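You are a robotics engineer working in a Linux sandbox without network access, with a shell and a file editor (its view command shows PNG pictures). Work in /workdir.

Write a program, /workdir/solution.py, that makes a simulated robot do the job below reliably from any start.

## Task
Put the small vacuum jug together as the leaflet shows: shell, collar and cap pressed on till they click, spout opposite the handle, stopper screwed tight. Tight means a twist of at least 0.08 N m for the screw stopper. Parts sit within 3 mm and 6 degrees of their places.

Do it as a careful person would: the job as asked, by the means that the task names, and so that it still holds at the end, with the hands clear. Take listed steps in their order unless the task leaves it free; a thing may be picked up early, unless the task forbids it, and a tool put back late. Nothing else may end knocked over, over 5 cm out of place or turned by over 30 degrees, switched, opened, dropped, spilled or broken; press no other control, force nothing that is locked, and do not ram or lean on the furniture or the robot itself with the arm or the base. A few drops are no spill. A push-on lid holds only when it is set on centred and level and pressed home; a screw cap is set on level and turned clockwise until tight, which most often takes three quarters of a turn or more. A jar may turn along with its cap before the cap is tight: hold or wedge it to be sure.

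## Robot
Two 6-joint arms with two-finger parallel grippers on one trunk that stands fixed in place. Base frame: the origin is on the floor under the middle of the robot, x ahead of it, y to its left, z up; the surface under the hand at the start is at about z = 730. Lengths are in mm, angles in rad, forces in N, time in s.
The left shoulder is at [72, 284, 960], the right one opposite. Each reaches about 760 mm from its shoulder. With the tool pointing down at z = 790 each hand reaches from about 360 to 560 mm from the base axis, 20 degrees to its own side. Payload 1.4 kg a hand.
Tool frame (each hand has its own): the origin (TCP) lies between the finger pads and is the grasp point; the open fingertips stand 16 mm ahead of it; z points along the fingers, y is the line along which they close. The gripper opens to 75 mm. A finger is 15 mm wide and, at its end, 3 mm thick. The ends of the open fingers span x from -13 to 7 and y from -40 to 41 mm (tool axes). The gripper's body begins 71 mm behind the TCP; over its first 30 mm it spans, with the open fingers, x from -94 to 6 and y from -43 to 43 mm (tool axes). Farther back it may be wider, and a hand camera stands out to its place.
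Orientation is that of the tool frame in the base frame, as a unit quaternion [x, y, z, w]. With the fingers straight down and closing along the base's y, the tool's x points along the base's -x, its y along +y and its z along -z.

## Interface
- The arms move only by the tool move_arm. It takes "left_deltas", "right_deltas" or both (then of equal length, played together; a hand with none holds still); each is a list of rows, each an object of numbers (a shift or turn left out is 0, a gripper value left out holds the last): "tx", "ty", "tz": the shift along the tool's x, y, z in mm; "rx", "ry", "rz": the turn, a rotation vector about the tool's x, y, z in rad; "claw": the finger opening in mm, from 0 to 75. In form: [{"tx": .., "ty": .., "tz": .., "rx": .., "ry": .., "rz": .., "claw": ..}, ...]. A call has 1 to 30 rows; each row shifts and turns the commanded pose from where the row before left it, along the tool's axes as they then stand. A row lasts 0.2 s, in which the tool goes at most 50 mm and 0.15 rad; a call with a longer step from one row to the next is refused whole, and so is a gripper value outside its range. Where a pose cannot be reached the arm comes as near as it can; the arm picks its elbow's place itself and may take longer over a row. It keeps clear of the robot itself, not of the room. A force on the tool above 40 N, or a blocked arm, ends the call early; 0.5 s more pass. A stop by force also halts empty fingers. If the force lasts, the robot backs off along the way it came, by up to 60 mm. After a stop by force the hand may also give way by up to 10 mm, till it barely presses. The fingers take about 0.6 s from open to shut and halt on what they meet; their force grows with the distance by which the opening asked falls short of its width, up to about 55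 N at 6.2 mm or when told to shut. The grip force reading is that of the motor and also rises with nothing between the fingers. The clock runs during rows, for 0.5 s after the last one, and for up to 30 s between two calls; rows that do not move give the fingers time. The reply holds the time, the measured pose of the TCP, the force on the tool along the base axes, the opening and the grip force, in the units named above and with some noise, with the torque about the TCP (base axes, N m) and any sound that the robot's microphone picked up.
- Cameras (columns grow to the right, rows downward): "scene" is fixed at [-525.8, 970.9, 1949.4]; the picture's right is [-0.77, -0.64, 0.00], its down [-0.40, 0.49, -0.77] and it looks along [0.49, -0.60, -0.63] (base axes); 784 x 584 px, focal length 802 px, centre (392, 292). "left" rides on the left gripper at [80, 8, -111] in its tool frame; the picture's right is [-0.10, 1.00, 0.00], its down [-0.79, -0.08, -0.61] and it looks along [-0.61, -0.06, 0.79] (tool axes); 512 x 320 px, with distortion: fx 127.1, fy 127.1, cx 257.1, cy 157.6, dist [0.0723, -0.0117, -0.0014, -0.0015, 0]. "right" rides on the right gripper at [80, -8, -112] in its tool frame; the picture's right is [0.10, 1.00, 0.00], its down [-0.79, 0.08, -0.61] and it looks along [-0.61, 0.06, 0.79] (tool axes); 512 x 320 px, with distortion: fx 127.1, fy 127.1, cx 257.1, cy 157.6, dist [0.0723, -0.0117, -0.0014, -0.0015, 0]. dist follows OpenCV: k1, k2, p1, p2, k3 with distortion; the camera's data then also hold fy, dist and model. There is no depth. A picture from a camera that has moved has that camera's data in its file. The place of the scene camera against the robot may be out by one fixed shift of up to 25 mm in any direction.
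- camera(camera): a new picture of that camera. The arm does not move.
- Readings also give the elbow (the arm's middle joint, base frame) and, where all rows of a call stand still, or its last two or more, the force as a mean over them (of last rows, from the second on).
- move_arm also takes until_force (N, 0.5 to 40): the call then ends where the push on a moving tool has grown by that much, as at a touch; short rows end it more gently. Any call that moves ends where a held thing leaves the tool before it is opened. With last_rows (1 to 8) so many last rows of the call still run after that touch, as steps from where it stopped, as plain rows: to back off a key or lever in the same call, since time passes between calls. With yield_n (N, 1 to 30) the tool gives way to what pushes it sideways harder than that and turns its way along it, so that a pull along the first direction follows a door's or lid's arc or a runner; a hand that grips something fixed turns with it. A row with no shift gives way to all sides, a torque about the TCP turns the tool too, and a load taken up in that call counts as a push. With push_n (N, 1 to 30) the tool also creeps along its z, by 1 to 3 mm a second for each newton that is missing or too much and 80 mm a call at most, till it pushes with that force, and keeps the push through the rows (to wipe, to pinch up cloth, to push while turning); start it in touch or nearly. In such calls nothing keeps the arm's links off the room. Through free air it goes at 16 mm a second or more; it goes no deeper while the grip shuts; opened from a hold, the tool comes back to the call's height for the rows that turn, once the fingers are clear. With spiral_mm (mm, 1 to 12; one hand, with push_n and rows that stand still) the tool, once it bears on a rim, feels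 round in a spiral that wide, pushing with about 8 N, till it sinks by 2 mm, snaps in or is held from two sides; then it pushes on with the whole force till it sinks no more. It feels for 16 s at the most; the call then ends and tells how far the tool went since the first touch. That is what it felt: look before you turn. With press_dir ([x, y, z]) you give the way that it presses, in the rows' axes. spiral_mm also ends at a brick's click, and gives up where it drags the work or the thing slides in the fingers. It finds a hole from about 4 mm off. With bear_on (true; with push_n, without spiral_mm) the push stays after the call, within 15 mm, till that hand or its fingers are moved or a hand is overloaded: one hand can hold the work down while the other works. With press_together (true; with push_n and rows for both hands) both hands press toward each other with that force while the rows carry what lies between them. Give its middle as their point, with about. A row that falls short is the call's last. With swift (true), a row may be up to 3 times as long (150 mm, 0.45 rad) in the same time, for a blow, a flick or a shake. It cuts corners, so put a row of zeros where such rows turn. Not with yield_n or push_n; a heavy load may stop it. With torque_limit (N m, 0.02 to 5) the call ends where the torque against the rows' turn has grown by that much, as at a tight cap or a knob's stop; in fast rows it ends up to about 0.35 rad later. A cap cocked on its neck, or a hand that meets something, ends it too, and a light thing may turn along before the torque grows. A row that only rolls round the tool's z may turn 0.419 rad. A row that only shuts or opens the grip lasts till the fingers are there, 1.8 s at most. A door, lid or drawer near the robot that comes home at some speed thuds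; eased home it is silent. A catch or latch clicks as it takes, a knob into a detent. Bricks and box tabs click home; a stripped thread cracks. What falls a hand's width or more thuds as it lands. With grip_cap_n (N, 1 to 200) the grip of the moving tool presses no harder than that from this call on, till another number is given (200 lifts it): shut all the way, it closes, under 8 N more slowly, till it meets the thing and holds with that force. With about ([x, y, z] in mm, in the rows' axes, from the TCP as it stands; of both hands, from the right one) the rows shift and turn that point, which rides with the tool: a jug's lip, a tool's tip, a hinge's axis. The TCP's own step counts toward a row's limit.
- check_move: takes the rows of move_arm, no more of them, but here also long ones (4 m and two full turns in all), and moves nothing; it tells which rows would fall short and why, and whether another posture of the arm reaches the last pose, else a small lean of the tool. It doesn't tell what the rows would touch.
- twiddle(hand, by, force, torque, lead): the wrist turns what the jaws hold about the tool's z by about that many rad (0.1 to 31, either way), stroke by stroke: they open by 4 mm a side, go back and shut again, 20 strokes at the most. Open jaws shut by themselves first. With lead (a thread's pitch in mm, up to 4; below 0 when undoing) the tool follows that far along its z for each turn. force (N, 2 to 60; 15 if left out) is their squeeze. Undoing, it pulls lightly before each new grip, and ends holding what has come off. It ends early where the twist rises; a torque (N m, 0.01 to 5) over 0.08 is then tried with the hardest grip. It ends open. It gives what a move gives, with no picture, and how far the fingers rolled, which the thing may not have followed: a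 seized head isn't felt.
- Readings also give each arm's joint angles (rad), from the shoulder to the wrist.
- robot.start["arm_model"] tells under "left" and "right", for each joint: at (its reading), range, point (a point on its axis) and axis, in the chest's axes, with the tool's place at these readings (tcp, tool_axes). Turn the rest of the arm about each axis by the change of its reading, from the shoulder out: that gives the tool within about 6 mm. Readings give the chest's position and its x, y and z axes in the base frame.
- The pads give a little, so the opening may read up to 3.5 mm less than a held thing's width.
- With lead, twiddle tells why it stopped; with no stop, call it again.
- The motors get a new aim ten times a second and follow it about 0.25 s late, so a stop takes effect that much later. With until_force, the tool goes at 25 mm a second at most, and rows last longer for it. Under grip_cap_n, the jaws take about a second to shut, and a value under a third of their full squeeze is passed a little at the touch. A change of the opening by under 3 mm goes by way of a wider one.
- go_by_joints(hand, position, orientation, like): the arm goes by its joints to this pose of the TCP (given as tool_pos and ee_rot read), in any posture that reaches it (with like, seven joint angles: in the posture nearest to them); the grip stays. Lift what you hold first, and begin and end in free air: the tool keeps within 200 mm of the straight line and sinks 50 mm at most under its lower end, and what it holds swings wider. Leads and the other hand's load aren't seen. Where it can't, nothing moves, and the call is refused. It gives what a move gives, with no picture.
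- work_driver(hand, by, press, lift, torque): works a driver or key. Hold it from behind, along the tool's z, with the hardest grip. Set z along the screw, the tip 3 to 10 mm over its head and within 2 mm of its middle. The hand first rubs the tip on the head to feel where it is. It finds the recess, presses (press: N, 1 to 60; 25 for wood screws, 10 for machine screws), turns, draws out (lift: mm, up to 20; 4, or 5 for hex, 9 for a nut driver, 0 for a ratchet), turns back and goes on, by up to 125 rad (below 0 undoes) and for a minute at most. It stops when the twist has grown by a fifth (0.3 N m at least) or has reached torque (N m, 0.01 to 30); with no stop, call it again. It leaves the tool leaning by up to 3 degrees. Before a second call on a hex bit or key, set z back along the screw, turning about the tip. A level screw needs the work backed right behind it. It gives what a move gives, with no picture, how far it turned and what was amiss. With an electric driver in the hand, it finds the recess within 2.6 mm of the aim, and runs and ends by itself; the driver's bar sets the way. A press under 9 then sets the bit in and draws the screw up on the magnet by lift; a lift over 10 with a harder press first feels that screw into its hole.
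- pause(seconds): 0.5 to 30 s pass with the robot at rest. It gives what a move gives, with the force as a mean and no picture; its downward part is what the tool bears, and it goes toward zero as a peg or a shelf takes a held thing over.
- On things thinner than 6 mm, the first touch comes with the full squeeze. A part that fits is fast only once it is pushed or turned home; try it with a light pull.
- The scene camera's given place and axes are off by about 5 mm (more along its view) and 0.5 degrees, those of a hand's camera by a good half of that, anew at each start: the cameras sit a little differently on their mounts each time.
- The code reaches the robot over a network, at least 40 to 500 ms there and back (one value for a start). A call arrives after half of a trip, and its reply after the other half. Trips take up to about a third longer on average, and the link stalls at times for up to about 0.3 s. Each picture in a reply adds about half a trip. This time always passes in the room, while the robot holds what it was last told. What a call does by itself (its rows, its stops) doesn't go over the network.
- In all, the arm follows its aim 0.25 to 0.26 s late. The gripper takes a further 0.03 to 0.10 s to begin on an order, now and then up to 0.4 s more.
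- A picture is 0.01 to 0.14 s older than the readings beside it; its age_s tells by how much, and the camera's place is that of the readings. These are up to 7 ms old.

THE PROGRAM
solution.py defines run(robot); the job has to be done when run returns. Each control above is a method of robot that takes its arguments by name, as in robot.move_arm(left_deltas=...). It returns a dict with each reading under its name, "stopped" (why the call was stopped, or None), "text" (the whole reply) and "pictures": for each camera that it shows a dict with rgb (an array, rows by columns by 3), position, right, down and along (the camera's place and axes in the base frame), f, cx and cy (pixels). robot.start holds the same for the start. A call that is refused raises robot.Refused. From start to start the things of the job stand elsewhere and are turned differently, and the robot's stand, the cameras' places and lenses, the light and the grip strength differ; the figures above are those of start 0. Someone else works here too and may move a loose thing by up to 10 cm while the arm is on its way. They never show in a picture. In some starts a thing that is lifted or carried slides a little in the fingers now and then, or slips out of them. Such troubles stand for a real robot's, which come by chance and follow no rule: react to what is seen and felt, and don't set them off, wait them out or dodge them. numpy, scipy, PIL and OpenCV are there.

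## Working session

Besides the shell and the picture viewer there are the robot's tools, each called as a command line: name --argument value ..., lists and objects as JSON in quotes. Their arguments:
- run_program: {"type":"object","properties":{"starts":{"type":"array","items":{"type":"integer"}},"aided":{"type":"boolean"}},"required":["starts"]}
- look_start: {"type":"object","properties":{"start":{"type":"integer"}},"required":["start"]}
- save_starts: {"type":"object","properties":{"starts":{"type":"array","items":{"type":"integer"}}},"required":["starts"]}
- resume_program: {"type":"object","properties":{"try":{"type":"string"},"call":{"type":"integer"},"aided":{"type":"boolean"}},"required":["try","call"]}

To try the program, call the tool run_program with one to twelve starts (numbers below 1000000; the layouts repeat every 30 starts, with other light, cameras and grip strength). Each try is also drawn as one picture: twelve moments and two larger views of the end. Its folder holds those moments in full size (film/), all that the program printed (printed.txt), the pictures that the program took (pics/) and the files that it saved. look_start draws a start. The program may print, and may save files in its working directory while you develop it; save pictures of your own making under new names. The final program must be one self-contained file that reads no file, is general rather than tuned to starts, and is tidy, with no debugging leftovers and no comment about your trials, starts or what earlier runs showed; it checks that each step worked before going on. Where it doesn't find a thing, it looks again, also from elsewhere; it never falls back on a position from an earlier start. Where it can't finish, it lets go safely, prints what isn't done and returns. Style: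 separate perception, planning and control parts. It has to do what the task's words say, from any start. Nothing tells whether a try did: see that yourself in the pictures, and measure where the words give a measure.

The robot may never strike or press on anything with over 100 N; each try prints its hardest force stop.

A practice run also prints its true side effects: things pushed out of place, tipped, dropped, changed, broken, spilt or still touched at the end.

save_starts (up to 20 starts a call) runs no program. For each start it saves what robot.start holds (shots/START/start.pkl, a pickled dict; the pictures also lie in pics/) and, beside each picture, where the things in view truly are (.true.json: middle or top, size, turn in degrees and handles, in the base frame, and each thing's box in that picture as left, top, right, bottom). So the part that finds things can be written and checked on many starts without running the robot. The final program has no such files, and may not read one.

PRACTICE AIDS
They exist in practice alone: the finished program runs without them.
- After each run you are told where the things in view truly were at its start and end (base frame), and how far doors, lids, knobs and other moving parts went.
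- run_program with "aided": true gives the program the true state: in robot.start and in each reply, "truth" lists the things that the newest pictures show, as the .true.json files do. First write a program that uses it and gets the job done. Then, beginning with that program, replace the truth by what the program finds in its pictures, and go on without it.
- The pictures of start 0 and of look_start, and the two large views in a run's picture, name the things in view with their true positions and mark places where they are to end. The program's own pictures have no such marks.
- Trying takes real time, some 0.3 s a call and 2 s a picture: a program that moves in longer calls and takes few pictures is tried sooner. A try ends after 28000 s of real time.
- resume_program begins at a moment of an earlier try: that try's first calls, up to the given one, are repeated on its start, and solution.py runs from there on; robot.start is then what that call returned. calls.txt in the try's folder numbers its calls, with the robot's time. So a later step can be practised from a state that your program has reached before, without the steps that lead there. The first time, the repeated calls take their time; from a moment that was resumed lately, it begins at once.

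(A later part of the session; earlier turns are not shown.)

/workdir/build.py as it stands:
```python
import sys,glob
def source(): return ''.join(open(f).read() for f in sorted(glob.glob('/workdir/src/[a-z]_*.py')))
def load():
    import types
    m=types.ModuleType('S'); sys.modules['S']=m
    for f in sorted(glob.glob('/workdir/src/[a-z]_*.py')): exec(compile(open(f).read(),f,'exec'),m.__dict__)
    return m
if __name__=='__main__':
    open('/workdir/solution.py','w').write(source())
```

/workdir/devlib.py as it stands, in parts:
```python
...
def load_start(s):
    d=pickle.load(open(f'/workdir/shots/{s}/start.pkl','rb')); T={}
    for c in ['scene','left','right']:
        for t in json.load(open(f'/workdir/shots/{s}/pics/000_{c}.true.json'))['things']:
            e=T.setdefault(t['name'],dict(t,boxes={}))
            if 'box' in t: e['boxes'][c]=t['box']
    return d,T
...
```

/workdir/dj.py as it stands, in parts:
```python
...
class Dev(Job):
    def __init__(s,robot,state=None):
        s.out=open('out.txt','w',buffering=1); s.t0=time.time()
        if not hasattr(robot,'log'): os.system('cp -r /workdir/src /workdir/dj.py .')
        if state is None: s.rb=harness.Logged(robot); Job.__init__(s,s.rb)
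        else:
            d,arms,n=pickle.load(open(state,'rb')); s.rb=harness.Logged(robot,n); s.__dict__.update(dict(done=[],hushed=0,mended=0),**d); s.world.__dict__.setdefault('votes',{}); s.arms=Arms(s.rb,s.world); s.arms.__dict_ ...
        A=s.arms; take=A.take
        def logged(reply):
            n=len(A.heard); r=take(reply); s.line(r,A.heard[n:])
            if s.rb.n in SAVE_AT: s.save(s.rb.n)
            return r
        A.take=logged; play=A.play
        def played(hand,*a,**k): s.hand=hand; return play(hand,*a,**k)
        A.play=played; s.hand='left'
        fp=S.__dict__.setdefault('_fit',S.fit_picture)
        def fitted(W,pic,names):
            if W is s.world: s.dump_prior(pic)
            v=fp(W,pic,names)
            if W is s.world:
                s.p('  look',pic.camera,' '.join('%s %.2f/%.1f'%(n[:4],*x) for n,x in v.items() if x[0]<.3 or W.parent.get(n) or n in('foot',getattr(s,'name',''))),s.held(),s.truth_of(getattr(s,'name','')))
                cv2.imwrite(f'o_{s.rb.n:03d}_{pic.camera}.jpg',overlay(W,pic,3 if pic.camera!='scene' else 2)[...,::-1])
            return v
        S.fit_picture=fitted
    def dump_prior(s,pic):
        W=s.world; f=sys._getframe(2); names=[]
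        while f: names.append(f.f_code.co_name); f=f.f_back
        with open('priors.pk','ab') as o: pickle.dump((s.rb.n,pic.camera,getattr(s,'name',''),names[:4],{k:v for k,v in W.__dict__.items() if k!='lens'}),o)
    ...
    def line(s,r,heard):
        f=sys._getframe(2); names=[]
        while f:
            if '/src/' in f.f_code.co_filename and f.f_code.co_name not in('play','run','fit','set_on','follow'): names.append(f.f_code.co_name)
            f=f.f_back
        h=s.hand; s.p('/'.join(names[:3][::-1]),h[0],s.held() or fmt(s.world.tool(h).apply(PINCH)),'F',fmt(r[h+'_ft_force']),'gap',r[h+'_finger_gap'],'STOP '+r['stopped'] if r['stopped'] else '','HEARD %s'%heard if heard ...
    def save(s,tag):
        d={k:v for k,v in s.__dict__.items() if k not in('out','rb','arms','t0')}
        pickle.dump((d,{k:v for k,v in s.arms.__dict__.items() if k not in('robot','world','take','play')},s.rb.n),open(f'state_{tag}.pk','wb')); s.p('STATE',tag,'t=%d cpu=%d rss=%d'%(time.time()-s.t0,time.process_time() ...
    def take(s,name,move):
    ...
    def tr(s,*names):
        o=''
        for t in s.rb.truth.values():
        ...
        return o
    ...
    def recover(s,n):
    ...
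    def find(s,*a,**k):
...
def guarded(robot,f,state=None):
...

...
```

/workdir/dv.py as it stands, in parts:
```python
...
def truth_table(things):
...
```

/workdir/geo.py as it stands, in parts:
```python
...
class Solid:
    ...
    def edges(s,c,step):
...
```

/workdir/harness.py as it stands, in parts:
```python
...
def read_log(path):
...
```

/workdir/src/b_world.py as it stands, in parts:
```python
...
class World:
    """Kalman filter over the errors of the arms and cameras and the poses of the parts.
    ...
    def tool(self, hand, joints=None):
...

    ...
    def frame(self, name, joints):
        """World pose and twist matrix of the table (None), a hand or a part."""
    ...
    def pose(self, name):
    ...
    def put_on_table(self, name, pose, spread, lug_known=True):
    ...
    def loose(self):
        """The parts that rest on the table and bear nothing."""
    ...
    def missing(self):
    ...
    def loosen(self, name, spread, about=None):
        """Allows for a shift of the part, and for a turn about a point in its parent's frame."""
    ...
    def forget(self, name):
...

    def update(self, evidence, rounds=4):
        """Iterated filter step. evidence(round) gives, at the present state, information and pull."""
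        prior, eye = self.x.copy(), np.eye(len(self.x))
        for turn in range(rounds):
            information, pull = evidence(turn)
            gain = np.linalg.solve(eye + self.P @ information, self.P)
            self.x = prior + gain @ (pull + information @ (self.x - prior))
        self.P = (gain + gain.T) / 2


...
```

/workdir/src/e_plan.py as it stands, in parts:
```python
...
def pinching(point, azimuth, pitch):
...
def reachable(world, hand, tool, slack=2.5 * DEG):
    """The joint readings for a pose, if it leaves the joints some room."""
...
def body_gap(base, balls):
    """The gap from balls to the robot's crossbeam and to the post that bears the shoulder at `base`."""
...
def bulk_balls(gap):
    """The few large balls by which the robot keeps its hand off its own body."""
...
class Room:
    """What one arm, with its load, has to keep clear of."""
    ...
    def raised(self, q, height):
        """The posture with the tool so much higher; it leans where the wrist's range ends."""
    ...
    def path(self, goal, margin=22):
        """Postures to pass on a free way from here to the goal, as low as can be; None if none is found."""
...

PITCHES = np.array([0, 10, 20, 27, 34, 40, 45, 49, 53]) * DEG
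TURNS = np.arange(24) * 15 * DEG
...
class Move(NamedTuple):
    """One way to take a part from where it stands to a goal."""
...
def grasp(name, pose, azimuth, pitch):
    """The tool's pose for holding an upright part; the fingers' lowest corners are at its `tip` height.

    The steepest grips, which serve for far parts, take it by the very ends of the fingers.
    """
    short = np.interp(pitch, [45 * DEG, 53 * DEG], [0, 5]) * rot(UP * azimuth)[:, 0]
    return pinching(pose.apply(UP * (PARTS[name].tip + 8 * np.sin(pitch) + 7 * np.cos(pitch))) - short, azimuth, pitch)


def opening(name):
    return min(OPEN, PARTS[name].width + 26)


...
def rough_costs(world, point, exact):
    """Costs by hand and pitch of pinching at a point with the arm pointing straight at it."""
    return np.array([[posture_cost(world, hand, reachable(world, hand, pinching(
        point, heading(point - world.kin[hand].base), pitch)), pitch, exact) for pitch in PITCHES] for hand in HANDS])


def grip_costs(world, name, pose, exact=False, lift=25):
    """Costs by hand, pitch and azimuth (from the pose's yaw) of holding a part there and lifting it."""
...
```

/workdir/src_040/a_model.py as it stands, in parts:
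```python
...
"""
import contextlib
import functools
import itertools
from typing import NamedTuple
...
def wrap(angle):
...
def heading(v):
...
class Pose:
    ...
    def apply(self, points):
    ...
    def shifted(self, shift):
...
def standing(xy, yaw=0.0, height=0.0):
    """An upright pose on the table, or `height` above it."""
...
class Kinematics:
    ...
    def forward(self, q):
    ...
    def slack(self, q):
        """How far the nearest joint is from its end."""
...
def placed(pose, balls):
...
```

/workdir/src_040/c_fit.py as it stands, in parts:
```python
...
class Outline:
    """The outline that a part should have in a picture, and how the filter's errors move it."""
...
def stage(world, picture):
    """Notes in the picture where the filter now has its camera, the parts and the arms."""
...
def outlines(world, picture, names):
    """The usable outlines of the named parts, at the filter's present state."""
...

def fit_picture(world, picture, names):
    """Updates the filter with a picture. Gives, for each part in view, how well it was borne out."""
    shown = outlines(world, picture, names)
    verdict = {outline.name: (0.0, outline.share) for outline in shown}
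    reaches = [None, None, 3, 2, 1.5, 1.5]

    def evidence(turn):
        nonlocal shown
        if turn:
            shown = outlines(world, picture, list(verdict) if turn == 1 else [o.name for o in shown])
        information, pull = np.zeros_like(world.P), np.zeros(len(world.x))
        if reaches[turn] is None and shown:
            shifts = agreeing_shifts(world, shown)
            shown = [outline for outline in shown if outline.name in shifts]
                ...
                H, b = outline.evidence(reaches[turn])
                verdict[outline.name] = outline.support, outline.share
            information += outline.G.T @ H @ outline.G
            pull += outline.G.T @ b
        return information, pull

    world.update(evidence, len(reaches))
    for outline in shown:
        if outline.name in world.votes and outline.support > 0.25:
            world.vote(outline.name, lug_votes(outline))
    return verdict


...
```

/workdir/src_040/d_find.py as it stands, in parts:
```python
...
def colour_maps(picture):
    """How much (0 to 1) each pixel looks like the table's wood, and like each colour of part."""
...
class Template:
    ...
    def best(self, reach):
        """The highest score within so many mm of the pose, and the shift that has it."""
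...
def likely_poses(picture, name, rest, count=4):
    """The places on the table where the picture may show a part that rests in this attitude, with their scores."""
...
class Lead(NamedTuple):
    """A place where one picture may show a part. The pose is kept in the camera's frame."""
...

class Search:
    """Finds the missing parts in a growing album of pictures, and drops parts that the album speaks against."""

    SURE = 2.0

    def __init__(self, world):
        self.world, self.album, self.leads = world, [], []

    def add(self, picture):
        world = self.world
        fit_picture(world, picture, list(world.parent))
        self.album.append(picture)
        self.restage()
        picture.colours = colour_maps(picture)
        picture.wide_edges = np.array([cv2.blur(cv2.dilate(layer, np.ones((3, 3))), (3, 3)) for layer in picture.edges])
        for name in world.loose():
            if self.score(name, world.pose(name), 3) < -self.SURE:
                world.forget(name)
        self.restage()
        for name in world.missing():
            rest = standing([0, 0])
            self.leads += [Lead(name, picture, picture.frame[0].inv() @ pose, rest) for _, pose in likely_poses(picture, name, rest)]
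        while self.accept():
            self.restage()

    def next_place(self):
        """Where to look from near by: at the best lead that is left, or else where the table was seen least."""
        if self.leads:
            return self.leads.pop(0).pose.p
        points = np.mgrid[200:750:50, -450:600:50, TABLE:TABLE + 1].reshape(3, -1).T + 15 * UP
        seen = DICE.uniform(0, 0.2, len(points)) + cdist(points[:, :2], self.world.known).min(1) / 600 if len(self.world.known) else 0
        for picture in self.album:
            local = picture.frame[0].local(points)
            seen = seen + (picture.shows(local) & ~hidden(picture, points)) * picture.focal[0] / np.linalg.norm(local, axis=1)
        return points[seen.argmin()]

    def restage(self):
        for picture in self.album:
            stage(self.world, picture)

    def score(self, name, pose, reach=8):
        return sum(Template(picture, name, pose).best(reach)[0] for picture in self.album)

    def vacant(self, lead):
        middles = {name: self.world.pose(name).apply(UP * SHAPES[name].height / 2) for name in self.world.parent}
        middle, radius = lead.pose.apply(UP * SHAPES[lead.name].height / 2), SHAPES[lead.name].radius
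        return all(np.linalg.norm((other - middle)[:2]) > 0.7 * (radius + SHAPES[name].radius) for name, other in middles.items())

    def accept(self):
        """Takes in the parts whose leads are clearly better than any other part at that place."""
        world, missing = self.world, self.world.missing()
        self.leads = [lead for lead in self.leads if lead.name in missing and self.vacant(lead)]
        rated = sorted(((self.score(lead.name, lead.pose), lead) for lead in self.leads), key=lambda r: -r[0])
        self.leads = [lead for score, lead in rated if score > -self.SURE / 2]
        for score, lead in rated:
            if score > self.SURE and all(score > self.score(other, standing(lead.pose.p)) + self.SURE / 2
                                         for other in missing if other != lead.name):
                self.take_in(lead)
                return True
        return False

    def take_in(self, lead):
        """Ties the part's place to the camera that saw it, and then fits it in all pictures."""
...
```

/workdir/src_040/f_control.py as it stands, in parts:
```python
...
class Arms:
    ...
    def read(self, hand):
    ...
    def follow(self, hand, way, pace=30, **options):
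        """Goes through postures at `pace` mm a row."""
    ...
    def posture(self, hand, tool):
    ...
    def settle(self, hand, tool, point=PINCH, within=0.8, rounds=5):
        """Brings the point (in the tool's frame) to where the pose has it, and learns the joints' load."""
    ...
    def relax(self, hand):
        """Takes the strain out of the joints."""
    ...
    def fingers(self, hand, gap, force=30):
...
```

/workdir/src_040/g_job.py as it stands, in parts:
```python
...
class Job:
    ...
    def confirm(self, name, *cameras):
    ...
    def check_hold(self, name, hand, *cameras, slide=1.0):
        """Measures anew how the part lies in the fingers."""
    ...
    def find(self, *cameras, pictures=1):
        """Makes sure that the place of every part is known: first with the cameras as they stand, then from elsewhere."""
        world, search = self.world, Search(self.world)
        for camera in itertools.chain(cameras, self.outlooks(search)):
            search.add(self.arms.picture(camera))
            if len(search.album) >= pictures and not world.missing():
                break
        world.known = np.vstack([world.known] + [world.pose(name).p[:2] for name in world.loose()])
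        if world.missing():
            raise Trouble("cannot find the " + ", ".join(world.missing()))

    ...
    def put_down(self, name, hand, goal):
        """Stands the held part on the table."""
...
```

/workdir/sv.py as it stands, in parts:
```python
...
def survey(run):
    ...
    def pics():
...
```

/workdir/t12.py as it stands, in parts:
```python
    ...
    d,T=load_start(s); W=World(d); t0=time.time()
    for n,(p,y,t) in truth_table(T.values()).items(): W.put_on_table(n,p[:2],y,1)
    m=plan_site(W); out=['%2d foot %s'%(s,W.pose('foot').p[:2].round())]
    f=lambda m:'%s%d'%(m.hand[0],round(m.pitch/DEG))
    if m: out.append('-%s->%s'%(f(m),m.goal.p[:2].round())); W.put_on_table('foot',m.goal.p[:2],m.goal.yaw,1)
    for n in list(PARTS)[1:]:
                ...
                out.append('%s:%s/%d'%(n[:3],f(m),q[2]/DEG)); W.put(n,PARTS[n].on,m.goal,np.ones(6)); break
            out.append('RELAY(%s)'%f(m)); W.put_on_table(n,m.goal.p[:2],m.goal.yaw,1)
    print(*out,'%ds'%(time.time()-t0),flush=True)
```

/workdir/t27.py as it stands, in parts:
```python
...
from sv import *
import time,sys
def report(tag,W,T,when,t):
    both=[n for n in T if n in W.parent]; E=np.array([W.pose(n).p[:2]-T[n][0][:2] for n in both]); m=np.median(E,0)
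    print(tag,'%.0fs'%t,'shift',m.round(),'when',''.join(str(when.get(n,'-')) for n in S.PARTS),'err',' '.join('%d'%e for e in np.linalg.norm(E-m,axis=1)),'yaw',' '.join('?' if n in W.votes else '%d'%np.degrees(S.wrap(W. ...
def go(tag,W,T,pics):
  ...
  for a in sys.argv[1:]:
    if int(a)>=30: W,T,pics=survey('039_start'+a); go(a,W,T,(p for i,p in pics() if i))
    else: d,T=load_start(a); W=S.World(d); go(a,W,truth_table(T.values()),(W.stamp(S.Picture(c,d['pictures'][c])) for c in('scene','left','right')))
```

```bash
cd /workdir && cat > ed.py <<'E'
def sub(f,a,b,n=1):
    f='/workdir/src/'+{'a':'a_model','b':'b_world','c':'c_fit','d':'d_find','e':'e_plan','f':'f_control','g':'g_job'}[f]+'.py' if len(f)==1 else f
    s=open(f).read(); assert s.count(a)>=1,(f,a); assert n==0 or s.count(a)==n,(f,a,s.count(a)); open(f,'w').write(s.replace(a,b))
def between(f,a,b,new):
    f='/workdir/src/'+{'a':'a_model','b':'b_world','c':'c_fit','d':'d_find','e':'e_plan','f':'f_control','g':'g_job'}[f]+'.py' if len(f)==1 else f
    s=open(f).read(); assert s.count(a)==1,(a,s.count(a)); i=s.index(a); j=s.index(b,i+1) if b else len(s); open(f,'w').write(s[:i]+new+s[j:])
E
python - <<'E'
from ed import *
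sub('c','''def fit_picture(world, picture, names):
    """Updates the filter with a picture. Gives, for each part in view, how well it was borne out."""
''','''def fit_picture(world, picture, names, fine=True):
    """Updates the filter with a picture. Gives, for each part in view, how well it was borne out.

    The outlines are first matched as wholes; only the fine fit goes on to their single edges.
    """
''')
sub('c','''    reaches = [None, None, 3, 2, 1.5, 1.5]
''','''    reaches = [None, None] + [3, 2, 1.5, 1.5] * fine
''')
sub('c','''        if outline.name in world.votes and outline.support > 0.25:''','''        if outline.name in world.votes and verdict[outline.name][0] > 0.25:''')
sub('b','''    def update(self, evidence''','''    def memory(self):
        return copy.deepcopy((self.x, self.P, self.parent, self.base, self.votes))

    def recall(self, memory):
        self.x, self.P, self.parent, self.base, self.votes = copy.deepcopy(memory)

    def update(self, evidence''')
sub('a','import contextlib\n','import contextlib\nimport copy\n')
between('d','class Search:','    def next_place','''class Search:
    """Finds the missing parts in a growing album of pictures, and drops parts that the album speaks against.

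    A first match may be wrong, so with each new picture the filter goes back and takes in the whole album anew.
    """

    SURE = 2.0

    def __init__(self, world):
        self.world, self.album, self.leads = world, [], []
        self.before, self.found, self.dropped = world.memory(), {}, set()

    def add(self, picture):
        world = self.world
        self.album.append(picture)
        self.refit()
        picture.colours = colour_maps(picture)
        picture.wide_edges = np.array([cv2.blur(cv2.dilate(layer, np.ones((3, 3))), (3, 3)) for layer in picture.edges])
        for name in world.loose():
            if self.score(name, world.pose(name), 5) < -self.SURE:
                world.forget(name)
                self.found.pop(name, None)
                self.dropped.add(name)
        self.restage()
        for name in world.missing():
            rest = standing([0, 0])
            self.leads += [Lead(name, picture, picture.frame[0].inv() @ pose, rest) for _, pose in likely_poses(picture, name, rest)]
        while self.accept():
            self.restage()

    def refit(self, fine=False):
        """Fits the album, beginning with the pictures that show most parts found in others."""
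        world = self.world
        world.recall(self.before)
        for name in self.dropped:
            world.forget(name)
        for lead in self.found.values():
            self.tie(lead)

        def links(picture):
            return sum(outline.share for outline in outlines(world, picture, list(world.parent))
                       if outline.name not in self.found or self.found[outline.name].picture is not picture)

        album = sorted(self.album, key=links, reverse=True)
        for closely, picture in itertools.product((False, True)[:1 + fine], album):
            fit_picture(world, picture, list(world.parent), closely)
        self.restage()

''')
between('d','                self.take_in(lead)',None,'''                self.found[lead.name] = lead
                self.tie(lead)
                for picture in sorted(self.album, key=lambda p: p is not lead.picture):
                    fit_picture(world, picture, [lead.name], fine=False)
                return True
        return False

    def tie(self, lead):
        """Puts a part into the filter, with its place tied to the camera that saw it."""
        world, name = self.world, lead.name
        stage(world, lead.picture)
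        world.put_on_table(name, lead.pose, 60, lug_known=False)
        outline = Outline(lead.picture, name, *world.frame(name, lead.picture.joints))
        tie = outline.drift @ outline.G
        world.update(lambda _: (tie.T @ tie, np.zeros(len(world.x))), 1)
''')
sub('g','''                break
        world.known =''','''                break
        search.refit(fine=True)
        world.known =''')
sub('/workdir/t27.py',"    report(tag,W","    s.refit(True); report(tag,W")
sub('/workdir/t27.py',"""    if int(a)>=30:""","""    if '_' in a: W,T,pics=survey(a); T.clear(); [T.update({k:v for k,v in truth_table(r.get('truth') or []).items() if k not in T}) for k,_,r in read_log(f'/workdir/runs/{a}/log.pk')[:18]]; go(a,W,T,itertools.islice((p for i,p in pics() if i),7))
    elif int(a)>=30:""")
sub('/workdir/t27.py',"import time,sys","import time,sys,itertools")
E
export OMP_NUM_THREADS=1; (python t27.py 040_start103 040_start104 040_start106 040_start107 040_start108 66 73 74 76 77 78 > v/1.txt 2>&1 &) ; python t27.py 040_start109 040_start110 040_start111 040_start112 040_start96 79 80 81 82 83 84; sleep 15; cat v/1.txt
```

```text
040_start109 26s shift [-7. -2.] when 002151030 err 1 0 0 0 0 2 0 0 0 yaw 0 -1
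040_start110 26s shift [3. 2.] when 101250000 err 0 0 1 0 0 0 0 0 0 yaw 0 0
040_start111 25s shift [-4.  7.] when 202202100 err 0 1 0 2 0 2 0 0 2 yaw -4 0
040_start112 21s shift [1. 4.] when 032230000 err 1 0 1 0 2 2 0 0 1 yaw 0 0
040_start96 22s shift [1. 1.] when 001000000 err 0 0 0 0 2 1 0 1 2 yaw 0 0
79 24s shift [-7. -3.] when 002100100 err 1 0 0 0 0 3 0 0 0 yaw 2 -1
80 15s shift [1. 6.] when 120131033 err 0 0 0 0 0 1 0 0 1 yaw 1 0
81 24s shift [1. 2.] when 003302330 err 0 1 0 1 1 1 0 0 1 yaw 0 0
82 20s shift [ -1. -10.] when 030100003 err 1 0 1 1 1 2 0 0 0 yaw 0 0
83 25s shift [-0.  5.] when 222500000 err 1 2 0 0 0 1 1 0 0 yaw 0 ?
84 27s shift [-4. -2.] when 001032135 err 0 0 0 0 0 1 1 0 0 yaw 0 0
040_start103 21s shift [-8. -2.] when 262200000 err 0 0 1 2 0 1 1 2 1 yaw 0 1
040_start104 27s shift [11. 10.] when 002200000 err 0 3 0 2 2 1 0 1 2 yaw 1 -1
040_start106 25s shift [-5. -0.] when 260023034 err 0 1 1 1 1 3 2 1 2 yaw -1 0
040_start107 29s shift [1. 3.] when 233353424 err 0 0 0 0 0 1 0 0 0 yaw 0 -1
040_start108 30s shift [-3.  5.] when 1323-2455 err 0 0 0 0 1 0 1 0 yaw -1 -1
66 21s shift [ 1. -6.] when 000000000 err 0 0 0 0 2 1 0 1 1 yaw 0 -1
73 20s shift [-5.  2.] when 000053244 err 0 0 1 1 0 0 1 0 0 yaw 0 ?
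74 24s shift [4. 7.] when 002200000 err 0 0 1 0 0 1 0 0 0 yaw 1 -2
76 30s shift [-6.  3.] when 202223204 err 0 0 0 0 0 1 0 0 1 yaw 0 0
77 26s shift [ 7. -2.] when 001200000 err 0 0 0 0 0 1 0 0 1 yaw 0 -1
```

```bash
cd /workdir && export OMP_NUM_THREADS=1; python - <<'E'
from ed import *
sub('/workdir/t12.py',"W.put_on_table(n,p[:2],y,1)","W.put_on_table(n,standing(p,y),1); W.known=np.vstack([W.known,p[:2]])")
sub('/workdir/t12.py',"W.put_on_table('foot',m.goal.p[:2],m.goal.yaw,1)","W.put_on_table('foot',m.goal,1)")
sub('/workdir/t12.py',"W.put_on_table(n,m.goal.p[:2],m.goal.yaw,1)","W.put_on_table(n,m.goal,1)")
E
(python t12.py $(seq 0 2 29) > v/1.txt 2>&1 &); python t12.py $(seq 1 2 29) > v/2.txt 2>&1; sleep 20; sort -n v/1.txt v/2.txt | sed 's/\. *\]/]/g; s/\. */ /g'
```

```text
 0 foot [389 -37] buf:r0/73 lin:r20/93 she:l27/87 sea:r0/65 col:r10/73 inf:l40/100 sto:r20/85 cap:r20/83 8s
 1 foot [325 44] buf:l10/107 lin:l20/108 she:l20/107 sea:l0/78 col:r20/84 inf:r20/81 sto:r20/80 cap:r20/79 8s
 2 foot [317 11] buf:l10/102 lin:l10/90 she:l20/100 sea:r10/81 col:l27/102 inf:r27/100 sto:r20/90 cap:r10/73 6s
 3 foot [440 105] buf:l10/88 lin:l20/91 she:l27/98 sea:l20/88 col:l10/71 inf:l34/103 sto:l40/111 cap:r40/70 5s
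 4 foot [365 57] buf:l45/142 lin:l20/102 she:l20/101 sea:l27/108 col:l34/115 inf:r27/80 sto:r27/80 cap:l10/78 5s
 5 foot [398 201] buf:l27/132 lin:l27/121 she:l20/111 sea:l34/125 RELAY(r27) col:l10/96 inf:l45/133 sto:l40/127 RELAY(r10) cap:l10/90 11s
 6 foot [609 -18] -r40->[392 39] buf:l27/114 lin:l10/77 she:l20/92 sea:l10/74 col:l10/73 inf:r27/78 sto:r53/117 cap:r27/77 6s
 7 foot [362 -22] buf:r0/78 lin:l20/87 she:l27/91 sea:r10/78 col:r10/77 inf:r20/88 sto:r10/72 cap:r20/87 6s
 8 foot [535 34] -l27->[479 -47] buf:r20/81 lin:l34/73 she:l40/82 sea:r27/78 col:l40/75 inf:r27/73 sto:r27/72 cap:r27/71 5s
 9 foot [396 89] buf:l0/83 lin:l20/100 she:l20/99 sea:r34/81 RELAY(r27) col:l0/72 inf:r34/77 sto:l20/92 cap:r34/75 9s
10 foot [495 120] buf:l20/88 lin:l20/76 she:l27/87 sea:l20/72 RELAY(r34) col:l27/69 inf:r49/70 sto:l27/79 RELAY(r20) cap:l27/78 12s
11 foot [485 249] buf:l10/88 lin:l10/75 she:l27/93 sea:l10/72 col:l20/86 inf:l34/103 sto:l34/103 cap:l20/81 4s
12 foot [247 241] -l0->[372 250] buf:l20/132 lin:l10/110 she:l20/118 sea:l0/96 col:l20/114 inf:l45/139 sto:l20/112 cap:l0/89 5s
13 foot [449 148] -l0->[313 4] buf:l0/86 lin:l27/112 she:l20/100 sea:r27/107 col:r10/82 inf:l10/80 sto:r10/78 cap:r10/76 6s
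14 foot [477 4] buf:l20/72 lin:r45/100 she:l34/84 sea:r34/80 RELAY(r0) col:r34/71 inf:r34/76 sto:r34/75 cap:r45/92 7s
15 foot [450 54] -l10->[347 20] buf:l0/82 lin:r10/74 she:l20/96 sea:r27/98 col:r20/81 inf:r20/82 sto:r20/82 cap:r20/80 6s
16 foot [357 55] buf:l0/88 lin:l20/104 she:l20/101 sea:l10/87 col:r20/74 inf:l10/82 sto:l20/95 cap:r27/81 5s
17 foot [378 50] buf:l10/96 lin:l20/98 she:l20/96 sea:r20/72 col:r27/82 inf:r27/79 sto:l20/90 cap:r27/77 6s
18 foot [521 191] buf:l20/87 lin:l34/97 she:l27/85 RELAY(r40) sea:l27/84 col:l27/81 RELAY(r10) inf:l27/79 RELAY(r27) sto:l27/78 cap:l34/88 15s
19 foot [442 251] buf:l20/115 lin:l10/90 she:l34/113 sea:l27/110 col:l20/95 RELAY(r40) inf:l10/82 sto:l10/81 RELAY(r0) cap:l10/80 13s
20 foot [364 128] buf:l20/125 lin:l0/89 she:l20/112 sea:l27/118 col:l34/125 inf:l34/121 sto:l10/93 cap:r34/70 5s
21 foot [353 71] buf:l0/92 lin:l0/81 she:l27/108 FAIL seal col:l20/97 inf:l10/86 sto:l10/86 cap:r27/77 5s
22 foot [ 656 -193] -r45->[441 212] RELAY(r45) buf:l20/114 lin:l27/111 she:l20/101 sea:l10/85 RELAY(r27) col:l10/84 RELAY(r20) inf:l10/80 sto:l34/112 RELAY(r10) cap:l10/78 19s
23 foot [350 -53] buf:l10/77 lin:r27/114 she:l34/101 sea:r10/88 RELAY(r49) col:r0/82 inf:r10/83 sto:r10/83 cap:r10/81 8s
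24 foot [331 263] buf:l10/133 lin:l20/130 she:l20/129 sea:l0/107 col:l40/145 inf:l0/102 sto:l10/112 cap:l27/126 4s
25 foot [397 23] buf:l20/100 lin:l10/72 she:l27/97 sea:l20/85 col:l27/94 inf:r27/81 sto:l20/79 cap:r27/79 6s
26 foot [509 288] -l20->[362 235] buf:l10/124 lin:l10/112 she:l20/119 sea:l0/98 col:l20/117 inf:r53/74 sto:l34/129 cap:l10/102 5s
27 foot [325 32] buf:l0/91 lin:l0/79 she:l20/103 sea:r10/73 col:l20/100 inf:r20/84 sto:l10/84 cap:r10/65 6s
28 foot [338 -17] buf:l10/90 lin:l20/93 she:l20/92 sea:r10/83 col:r10/82 inf:r20/92 sto:r10/77 cap:r27/100 6s
29 foot [682 13] -r49->[432 36] buf:l27/103 lin:l27/93 she:l27/89 sea:r27/73 RELAY(r10) col:r27/72 inf:r34/81 sto:r34/81 cap:r34/79 7s
```

```bash
cd /workdir; export OMP_NUM_THREADS=1; cat > t35.py <<'E'
from dv import *
from S import *
import sys
for s in range(30):
    d,T=load_start(s); W=World(d); T=truth_table(T.values())
    for n,(p,y,t) in T.items(): W.put_on_table(n,standing(p,y),1); W.known=np.vstack([W.known,p[:2]])
    for n,(p,y,t) in T.items():
        if p[0]<250:
            c=grip_costs(W,n,W.pose(n)); best=[]
            for h,hand in enumerate(HANDS):
                for k,az in enumerate(W.pose(n).yaw+TURNS):
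                    for pitch in np.array([-20,-10,0,10,20])*DEG:
                        q=reachable(W,hand,grasp(n,W.pose(n),az,pitch))
                        if q is not None: best.append((round(body_gap(W.kin[hand].base,placed(W.kin[hand].forward(q),bulk_balls(opening(n))))),hand[0],round(wrap(az)/DEG),round(pitch/DEG),round(W.kin[hand].slack(q)/DEG)))
            print(s,n,p[:2].round(),'cost %.1f'%c.min(),max(best),max(b for b in best if b[3]>=0))
E
python t35.py
```

```text
0 buffer [ 243. -129.] cost 0.2 (46, 'r', 44, -20, 39) (22, 'r', -61, 0, 24)
0 seal [236. -37.] cost 1.1 (39, 'r', 44, -20, 29) (15, 'r', -61, 0, 8)
0 infuser [ 217. -250.] cost 0.5 (42, 'r', 5, -20, 38) (26, 'r', -25, 0, 27)
7 buffer [246.  -8.] cost 0.1 (49, 'r', -42, -20, 36) (24, 'r', 63, 0, 52)
7 stopper [ 247. -286.] cost 1.0 (51, 'r', -39, -20, 45) (24, 'r', 66, 0, 26)
12 foot [247. 241.] cost 0.5 (50, 'l', -31, -20, 47) (27, 'l', 59, 0, 26)
16 buffer [234. 101.] cost 2.5 (39, 'r', -38, -20, 27) (10, 'r', 67, 0, 35)
16 stopper [240.  18.] cost 0.6 (47, 'r', -39, -20, 35) (18, 'r', -54, 0, 10)
21 seal [219. 338.] cost inf (23, 'l', -41, -20, 36) (-3, 'l', 64, 0, 21)
27 cap [ 248. -330.] cost 0.9 (46, 'r', 39, -20, 44) (25, 'r', -66, 0, 27)
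```

```bash
cd /workdir && python - <<'E'
from ed import *
sub('e','PITCHES = np.array([0, 10, 20, 27, 34, 40, 45, 49, 53]) * DEG','PITCHES = np.array([-20, -10, 0, 10, 20, 27, 34, 40, 45, 49, 53, 59, 65]) * DEG')
between('e','    The steepest grips','def opening','''    Far parts are taken by the very ends of the fingers: the steepest pitches stand for ever shorter grips.
    """
    short = np.interp(pitch / DEG, [45, 53, 65], [0, 5, 17]) * rot(UP * azimuth)[:, 0]
    pitch = min(pitch, 53 * DEG)
    height = PARTS[name].tip + max(8 * np.sin(pitch), -12 * np.sin(pitch)) + 7 * np.cos(pitch)
    return pinching(pose.apply(UP * height) - short, azimuth, pitch)


''')
sub('e','''point, heading(point - world.kin[hand].base), pitch)), pitch, exact)''','''point, heading(point - world.kin[hand].base), min(pitch, 53 * DEG))), pitch, exact)''')
E
cat > exf.py <<'E'
from dj import *
def shake(j,name,hand):
    W,A=j.world,j.arms
    q=A.read(hand); R=Room(W,hand)
    A.follow(hand,[R.raised(q,25)],30); A.follow(hand,[q],30); A.follow(hand,[R.raised(q,25)],30); A.follow(hand,[q],30)
    j.check_hold(name,hand)
def cycle(j,name,hand,pitch,how=None):
    W,A=j.world,j.arms; here=W.pose(name); az=heading(here.p-W.kin[hand].base); j.name=name
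    j.p('#TRY',name,pitch,how)
    try:
        if how: how(j,name,hand,az,pitch*DEG)
        else: j.take(name,Move(hand,az,pitch*DEG,here))
        shake(j,name,hand); j.p('#HELD',j.tr(name))
        j.put_down(name,hand,here)
    except Trouble as e:
        j.p('#FAIL',e,j.tr(name)); j.recover(name)
def touch(j,name,hand,az,pitch,force=30,rim=0):
    W,A=j.world,j.arms
    def at(lift=0.): 
        t=grasp(name,W.pose(name),az,pitch); return t.shifted(UP*lift+rim*t.R[:,1])
    q=A.posture(hand,at()); A.fingers(hand,20 if rim else 75); j.go(hand,Room(W,hand).raised(q,40),[q]); W.loosen(name,[2,2,0,0,0,0]); j.confirm(name,hand)
    A.line(hand,at(14)); A.settle(hand,at(10),rounds=1); j.confirm(name,hand); A.settle(hand,at(2),within=1.2)
    for k in range(3): A.dip(hand,3); j.p('#dip tip at %.1f'%(14+W.tool(hand).apply(PINCH)[2]-at().apply(PINCH)[2]))
    A.relax(hand); A.fingers(hand,0,force); j.p('#shut tip at %.1f gap %.1f'%(14+W.tool(hand).apply(PINCH)[2]-at().apply(PINCH)[2],W.gaps[hand]))
    W.put(name,hand,W.pose(name),[1,1,1,DEG,DEG,DEG]); A.weight[hand]=.6
    A.follow(hand,[Room(W,hand).raised(A.read(hand),28)],6); j.check_hold(name,hand)
def rim(j,*a):
    old=PARTS['foot']; PARTS['foot']=old._replace(width=3)
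    touch(j,*a,rim=47.5)
def light(j,*a): touch(j,*a,force=10)
def exp(j):
    j.find(pictures=7); W=j.world; j.save('found')
    if W.pose('foot').p[0]<630:
        for p in (53,59,65,59,65): cycle(j,'stopper','right',p)
    else:
        for how,p in ((None,49),(touch,49),(light,49),(touch,49),(None,49),(rim,49),(rim,49)): cycle(j,'foot','right',p,how)
E
cat > solution.py <<'E'
import sys; sys.path.insert(0,'/workdir')
from exf import *
def run(robot): guarded(robot,exp)
E
OMP_NUM_THREADS=1 python t12.py 21 6 16
```

```text
21 foot [353.  71.] buf:l0/92 lin:l0/81 she:l27/108 sea:l-20/77 col:l20/97 inf:l10/86 sto:l10/86 cap:r27/77 14s
 6 foot [609. -18.] -r40->[392.  39.] buf:l27/114 lin:l10/77 she:l20/92 sea:l10/74 col:l10/73 inf:r27/78 sto:r53/117 cap:r27/77 14s
16 foot [357.  55.] buf:l-10/74 lin:l20/104 she:l20/101 sea:l10/87 col:r20/74 inf:l10/82 sto:l20/95 cap:r27/81 7s
```

run_program --starts '[6,22,29]' --aided true

```text
start 6: the program ran to its end; ended at 9 s after 3 calls; force stops 0; side effects: none; picture: runs/042_start6/film.png
truly, at the start (base frame, mm): jug foot middle [609.0, -18.0, 741.0], turned 102.0 degrees; buffer ring middle [635.0, 248.0, 738.0], turned -25.0 degrees; silvered liner middle [516.0, 263.0, 805.0], turned 19.0 degrees; sealing ring middle [367.0, -83.0, 735.0], turned 72.0 degrees; tea infuser middle [460.0, -336.0, 770.0], turned -90.0 degrees; steel shell middle [482.0, 413.0, 804.0], turned 175.0 degrees; pouring collar middle [387.0, 181.0, 750.0], turned -158.0 degrees; screw stopper middle [740.0, -96.0, 743.0], turned 158.0 degrees; steel cap middle [460.0, -245.0, 737.0], turned -5.0 degrees
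truly, at the end (base frame, mm): jug foot middle [609.0, -18.0, 741.0], turned 102.0 degrees; buffer ring middle [635.0, 248.0, 738.0], turned -25.0 degrees; silvered liner middle [516.0, 263.0, 805.0], turned 19.0 degrees; sealing ring middle [367.0, -83.0, 735.0], turned 72.0 degrees; tea infuser middle [460.0, -336.0, 770.0], turned -90.0 degrees; steel shell middle [482.0, 413.0, 804.0], turned 175.0 degrees; pouring collar middle [387.0, 181.0, 750.0], turned -158.0 degrees; screw stopper middle [740.0, -96.0, 743.0], turned 158.0 degrees; steel cap middle [460.0, -245.0, 737.0], turned -5.0 degrees

start 22: the program ran to its end; ended at 7 s after 3 calls; force stops 0; side effects: none; picture: runs/042_start22/film.png
truly, at the start (base frame, mm): jug foot middle [656.0, -193.0, 741.0], turned 100.0 degrees; buffer ring middle [638.0, -24.0, 738.0], turned -18.0 degrees; silvered liner middle [528.0, 65.0, 805.0], turned 133.0 degrees; sealing ring middle [425.0, -1.0, 735.0], turned 103.0 degrees; tea infuser middle [530.0, -363.0, 770.0], turned 51.0 degrees; steel shell middle [481.0, 396.0, 804.0], turned 178.0 degrees; pouring collar middle [521.0, -73.0, 750.0], turned -50.0 degrees; screw stopper middle [391.0, -199.0, 743.0], turned 52.0 degrees; steel cap middle [422.0, -301.0, 737.0], turned -174.0 degrees
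truly, at the end (base frame, mm): jug foot middle [656.0, -193.0, 741.0], turned 100.0 degrees; buffer ring middle [638.0, -24.0, 738.0], turned -18.0 degrees; silvered liner middle [528.0, 65.0, 805.0], turned 133.0 degrees; sealing ring middle [425.0, -1.0, 735.0], turned 103.0 degrees; tea infuser middle [530.0, -363.0, 770.0], turned 51.0 degrees; steel shell middle [481.0, 396.0, 804.0], turned 178.0 degrees; pouring collar middle [521.0, -73.0, 750.0], turned -50.0 degrees; screw stopper middle [391.0, -199.0, 743.0], turned 52.0 degrees; steel cap middle [422.0, -301.0, 737.0], turned -174.0 degrees

start 29: the program ran to its end; ended at 7 s after 3 calls; force stops 0; side effects: none; picture: runs/042_start29/film.png
truly, at the start (base frame, mm): jug foot middle [682.0, 13.0, 741.0], turned -104.0 degrees; buffer ring middle [603.0, 241.0, 738.0], turned 45.0 degrees; silvered liner middle [543.0, 57.0, 805.0], turned 102.0 degrees; sealing ring middle [580.0, -274.0, 735.0], turned -173.0 degrees; tea infuser middle [407.0, -220.0, 770.0], turned -51.0 degrees; steel shell middle [466.0, 252.0, 804.0], turned -114.0 degrees; pouring collar middle [511.0, -128.0, 750.0], turned 93.0 degrees; screw stopper middle [434.0, -66.0, 743.0], turned 81.0 degrees; steel cap middle [548.0, -389.0, 737.0], turned 167.0 degrees
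truly, at the end (base frame, mm): jug foot middle [682.0, 13.0, 741.0], turned -104.0 degrees; buffer ring middle [603.0, 241.0, 738.0], turned 45.0 degrees; silvered liner middle [543.0, 57.0, 805.0], turned 102.0 degrees; sealing ring middle [580.0, -274.0, 735.0], turned -173.0 degrees; tea infuser middle [407.0, -220.0, 770.0], turned -51.0 degrees; steel shell middle [466.0, 252.0, 804.0], turned -114.0 degrees; pouring collar middle [511.0, -128.0, 750.0], turned 93.0 degrees; screw stopper middle [434.0, -66.0, 743.0], turned 81.0 degrees; steel cap middle [548.0, -389.0, 737.0], turned 167.0 degrees
```

```bash
cd /workdir && tail -12 runs/042_start6/out.txt | cut -c1-200
```

```text
              ~~~~~~~~^^^^^^^^^^
  File "/workdir/src/g_job.py", line 65, in find
    search.add(self.arms.picture(camera))
    ~~~~~~~~~~^^^^^^^^^^^^^^^^^^^^^^^^^^^
  File "/workdir/src/d_find.py", line 141, in add
    self.refit()
    ~~~~~~~~~~^^
  File "/workdir/src/d_find.py", line 171, in refit
    fit_picture(world, picture, list(world.parent), closely)
    ~~~~~~~~~~~^^^^^^^^^^^^^^^^^^^^^^^^^^^^^^^^^^^^^^^^^^^^^
TypeError: Dev.__init__.<locals>.fitted() takes 3 positional arguments but 4 were given
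```

```bash
cd /workdir && python - <<'E'
from ed import *
sub('/workdir/dj.py','''        def fitted(W,pic,names):
''','''        def fitted(W,pic,names,fine=True):
            if not fine: return fp(W,pic,names,False)
''')
sub('/workdir/dj.py',"s.dump_prior(pic)\n","pass\n")
E
```

```text
(no output)
```

run_program --starts '[6,22,29]' --aided true

```text
start 6: the program ran to its end; ended at 257 s after 112 calls; force stops 0; side effects: none; picture: runs/043_start6/film.png
truly, at the start (base frame, mm): jug foot middle [609.0, -18.0, 741.0], turned 102.0 degrees; buffer ring middle [635.0, 248.0, 738.0], turned -25.0 degrees; silvered liner middle [516.0, 263.0, 805.0], turned 19.0 degrees; sealing ring middle [367.0, -83.0, 735.0], turned 72.0 degrees; tea infuser middle [460.0, -336.0, 770.0], turned -90.0 degrees; steel shell middle [482.0, 413.0, 804.0], turned 175.0 degrees; pouring collar middle [387.0, 181.0, 750.0], turned -158.0 degrees; screw stopper middle [740.0, -96.0, 743.0], turned 158.0 degrees; steel cap middle [460.0, -245.0, 737.0], turned -5.0 degrees
truly, at the end (base frame, mm): jug foot middle [609.0, -18.0, 741.0], turned 102.0 degrees; buffer ring middle [635.0, 248.0, 738.0], turned -25.0 degrees; silvered liner middle [516.0, 263.0, 805.0], turned 19.0 degrees; sealing ring middle [367.0, -83.0, 735.0], turned 72.0 degrees; tea infuser middle [460.0, -336.0, 770.0], turned -90.0 degrees; steel shell middle [482.0, 413.0, 804.0], turned 175.0 degrees; pouring collar middle [387.0, 181.0, 750.0], turned -158.0 degrees; screw stopper middle [743.0, -93.0, 743.0], turned 156.0 degrees; steel cap middle [460.0, -245.0, 737.0], turned -5.0 degrees; leaflet middle [836.0, 192.0, 863.0], turned -88.0 degrees

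start 22: the program ran to its end; ended at 407 s after 208 calls; force stops 0; side effects: none; picture: runs/043_start22/film.png
truly, at the start (base frame, mm): jug foot middle [656.0, -193.0, 741.0], turned 100.0 degrees; buffer ring middle [638.0, -24.0, 738.0], turned -18.0 degrees; silvered liner middle [528.0, 65.0, 805.0], turned 133.0 degrees; sealing ring middle [425.0, -1.0, 735.0], turned 103.0 degrees; tea infuser middle [530.0, -363.0, 770.0], turned 51.0 degrees; steel shell middle [481.0, 396.0, 804.0], turned 178.0 degrees; pouring collar middle [521.0, -73.0, 750.0], turned -50.0 degrees; screw stopper middle [391.0, -199.0, 743.0], turned 52.0 degrees; steel cap middle [422.0, -301.0, 737.0], turned -174.0 degrees
truly, at the end (base frame, mm): jug foot middle [684.0, -190.0, 742.0], turned 83.0 degrees; buffer ring middle [638.0, -24.0, 738.0], turned -18.0 degrees; silvered liner middle [528.0, 65.0, 805.0], turned 133.0 degrees; sealing ring middle [425.0, -1.0, 735.0], turned 103.0 degrees; tea infuser middle [530.0, -363.0, 770.0], turned 51.0 degrees; steel shell middle [481.0, 396.0, 804.0], turned 178.0 degrees; pouring collar middle [521.0, -73.0, 750.0], turned -50.0 degrees; screw stopper middle [391.0, -199.0, 743.0], turned 52.0 degrees; steel cap middle [422.0, -301.0, 737.0], turned -174.0 degrees; leaflet middle [844.0, 33.0, 863.0], turned -94.0 degrees

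start 29: the program ran to its end; ended at 476 s after 223 calls; force stops 0; side effects: none; picture: runs/043_start29/film.png
truly, at the start (base frame, mm): jug foot middle [682.0, 13.0, 741.0], turned -104.0 degrees; buffer ring middle [603.0, 241.0, 738.0], turned 45.0 degrees; silvered liner middle [543.0, 57.0, 805.0], turned 102.0 degrees; sealing ring middle [580.0, -274.0, 735.0], turned -173.0 degrees; tea infuser middle [407.0, -220.0, 770.0], turned -51.0 degrees; steel shell middle [466.0, 252.0, 804.0], turned -114.0 degrees; pouring collar middle [511.0, -128.0, 750.0], turned 93.0 degrees; screw stopper middle [434.0, -66.0, 743.0], turned 81.0 degrees; steel cap middle [548.0, -389.0, 737.0], turned 167.0 degrees
truly, at the end (base frame, mm): jug foot middle [652.0, -45.0, 742.0], turned -145.0 degrees; buffer ring middle [603.0, 241.0, 738.0], turned 45.0 degrees; silvered liner middle [543.0, 57.0, 805.0], turned 102.0 degrees; sealing ring middle [580.0, -274.0, 735.0], turned -173.0 degrees; tea infuser middle [407.0, -220.0, 770.0], turned -51.0 degrees; steel shell middle [466.0, 252.0, 804.0], turned -114.0 degrees; pouring collar middle [525.0, -129.0, 750.0], turned 94.0 degrees; screw stopper middle [434.0, -66.0, 743.0], turned 81.0 degrees; steel cap middle [548.0, -389.0, 737.0], turned 167.0 degrees; leaflet middle [896.0, 46.0, 863.0], turned -89.0 degrees
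```

```bash
cd /workdir && for s in 6 22 29; do echo == $s; grep -E "#(TRY|HELD|FAIL|dip|shut)|CRASH|TROUBLE|pinch" runs/043_start$s/out.txt | sed -E 's/<function (\w+) at [^>]*>/\1/; s/#dip tip at//; s/  look.*pinch/ pinch/; s/\| true.*//; s/^\[[0-9]+\] +//' | tr '\n' ' ' | sed 's/#TRY/\n/g' | cut -c1-260; echo; done
```

```text
== 6

 stopper 53 None #FAIL a pose is out of the right arm's reach  stop(740,-96 z730-757 y158 t0) 
 stopper 59 None pinch[-10.6 -2.8 23.9]  pinch[-11.3 -3.0 23.6]  #HELD  stop(734,-98 z736-765 y157 t2) pinch[-12.7 -3.5 24.2]  
 stopper 65 None pinch[-17.2 -5.2 23.2]  pinch[-17.5 -5.3 23.1]  #HELD  stop(739,-96 z751-779 y158 t1) pinch[-17.8 -5.4 23.2]  
 stopper 59 None #FAIL a pose is out of the right arm's reach  stop(742,-94 z730-757 y158 t0) 
 stopper 65 None pinch[-16.2 -4.5 26.0]  pinch[-17.1 -4.7 25.9]  #HELD  stop(750,-92 z782-812 y156 t2) pinch[-18.1 -5.1 26.1]  

== 22

 foot 49 None #FAIL the fingers do not hold the foot  foot(681,-188 z730-753 y94 t0) 
 foot 49 touch 14.9 14.7 14.7 #shut tip at 15.5 gap 62.2 #FAIL stopped in row 6 (right hand): the held thing left the tool; the commanded pose is now the measured one  foot(678,-189 z730-753 y91 t0) 
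 foot 49 light 14.8 13.8 13.7 #shut tip at 14.7 gap 62.6 pinch[-4.0 -1.9 25.1]  pinch[-4.3 -2.0 25.8]  #HELD  foot(664,-192 z732-760 y90 t3) pinch[-4.2 -1.9 25.2]  
 foot 49 touch 15.3 15.0 14.9 #shut tip at 15.8 gap 62.2 pinch[-3.4 -1.3 26.2]  pinch[-4.0 -1.4 26.4]  #HELD  foot(664,-191 z730-758 y91 t2) pinch[-4.0 -1.6 26.5]  
 foot 49 None pinch[-3.0 -1.0 24.7]  pinch[-3.6 -1.2 24.9]  #HELD  foot(668,-193 z736-766 y90 t3) pinch[-4.3 -1.4 25.0]  
 foot 49 rim 15.6 15.1 15.2 #shut tip at 15.7 gap 2.9 pinch[-10.0 45.4 26.8]  pinch[-10.1 45.5 26.7]  #HELD  foot(667,-194 z734-765 y88 t3) pinch[-9.9 45.5 26.7]  
 foot 49 rim 14.3 14.1 13.1 #shut tip at 14.2 gap 4.1 pinch[-10.5 46.3 24.4]  pinch[-10.2 46.4 24.2]  #HELD  foot(665,-192 z735-773 y84 t6) pinch[-8.7 46.9 23.8]  

== 29

 foot 49 None pinch[-3.7 -2.3 21.3]  pinch[-4.1 -2.8 21.5]  #HELD  foot(670,8 z737-763 y-99 t2) pinch[-3.8 -2.4 21.3]  
 foot 49 touch 11.3 10.4 9.2 #shut tip at 8.4 gap 62.4 pinch[-1.7 -1.3 18.8]  pinch[-1.6 -1.2 19.6]  #HELD  foot(664,8 z730-753 y-99 t0) pinch[-0.6 -0.4 18.5]  #FAIL a pose is out of the right arm's reach  foot(680,18 z773-808 y-99 t4) pinch[-0.6 -0.4 18.5]  p
 foot 49 light 17.9 17.7 17.6 #shut tip at 19.0 gap 0.0 #FAIL the fingers do not hold the foot  foot(651,-42 z730-753 y-127 t0) 
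 foot 49 touch 18.5 18.4 18.3 #shut tip at 19.4 gap 0.0 #FAIL the fingers do not hold the foot  foot(651,-42 z730-753 y-127 t0) 
 foot 49 None #FAIL the fingers do not hold the foot  foot(651,-41 z730-753 y-127 t0) 
 foot 49 rim 9.8 7.5 7.3 #shut tip at 8.8 gap 4.6 pinch[-22.1 40.3 20.2]  pinch[-22.5 40.2 21.8]  #HELD  foot(631,-54 z729-764 y-135 t5) pinch[-20.6 41.0 22.6]  
 foot 49 rim 17.8 17.6 13.8 #shut tip at 14.9 gap 2.6 pinch[-17.7 41.9 26.2]  pinch[-16.0 42.6 25.9]  #HELD  foot(629,-55 z731-763 y-146 t4) pinch[-14.2 43.5 25.2]  
```

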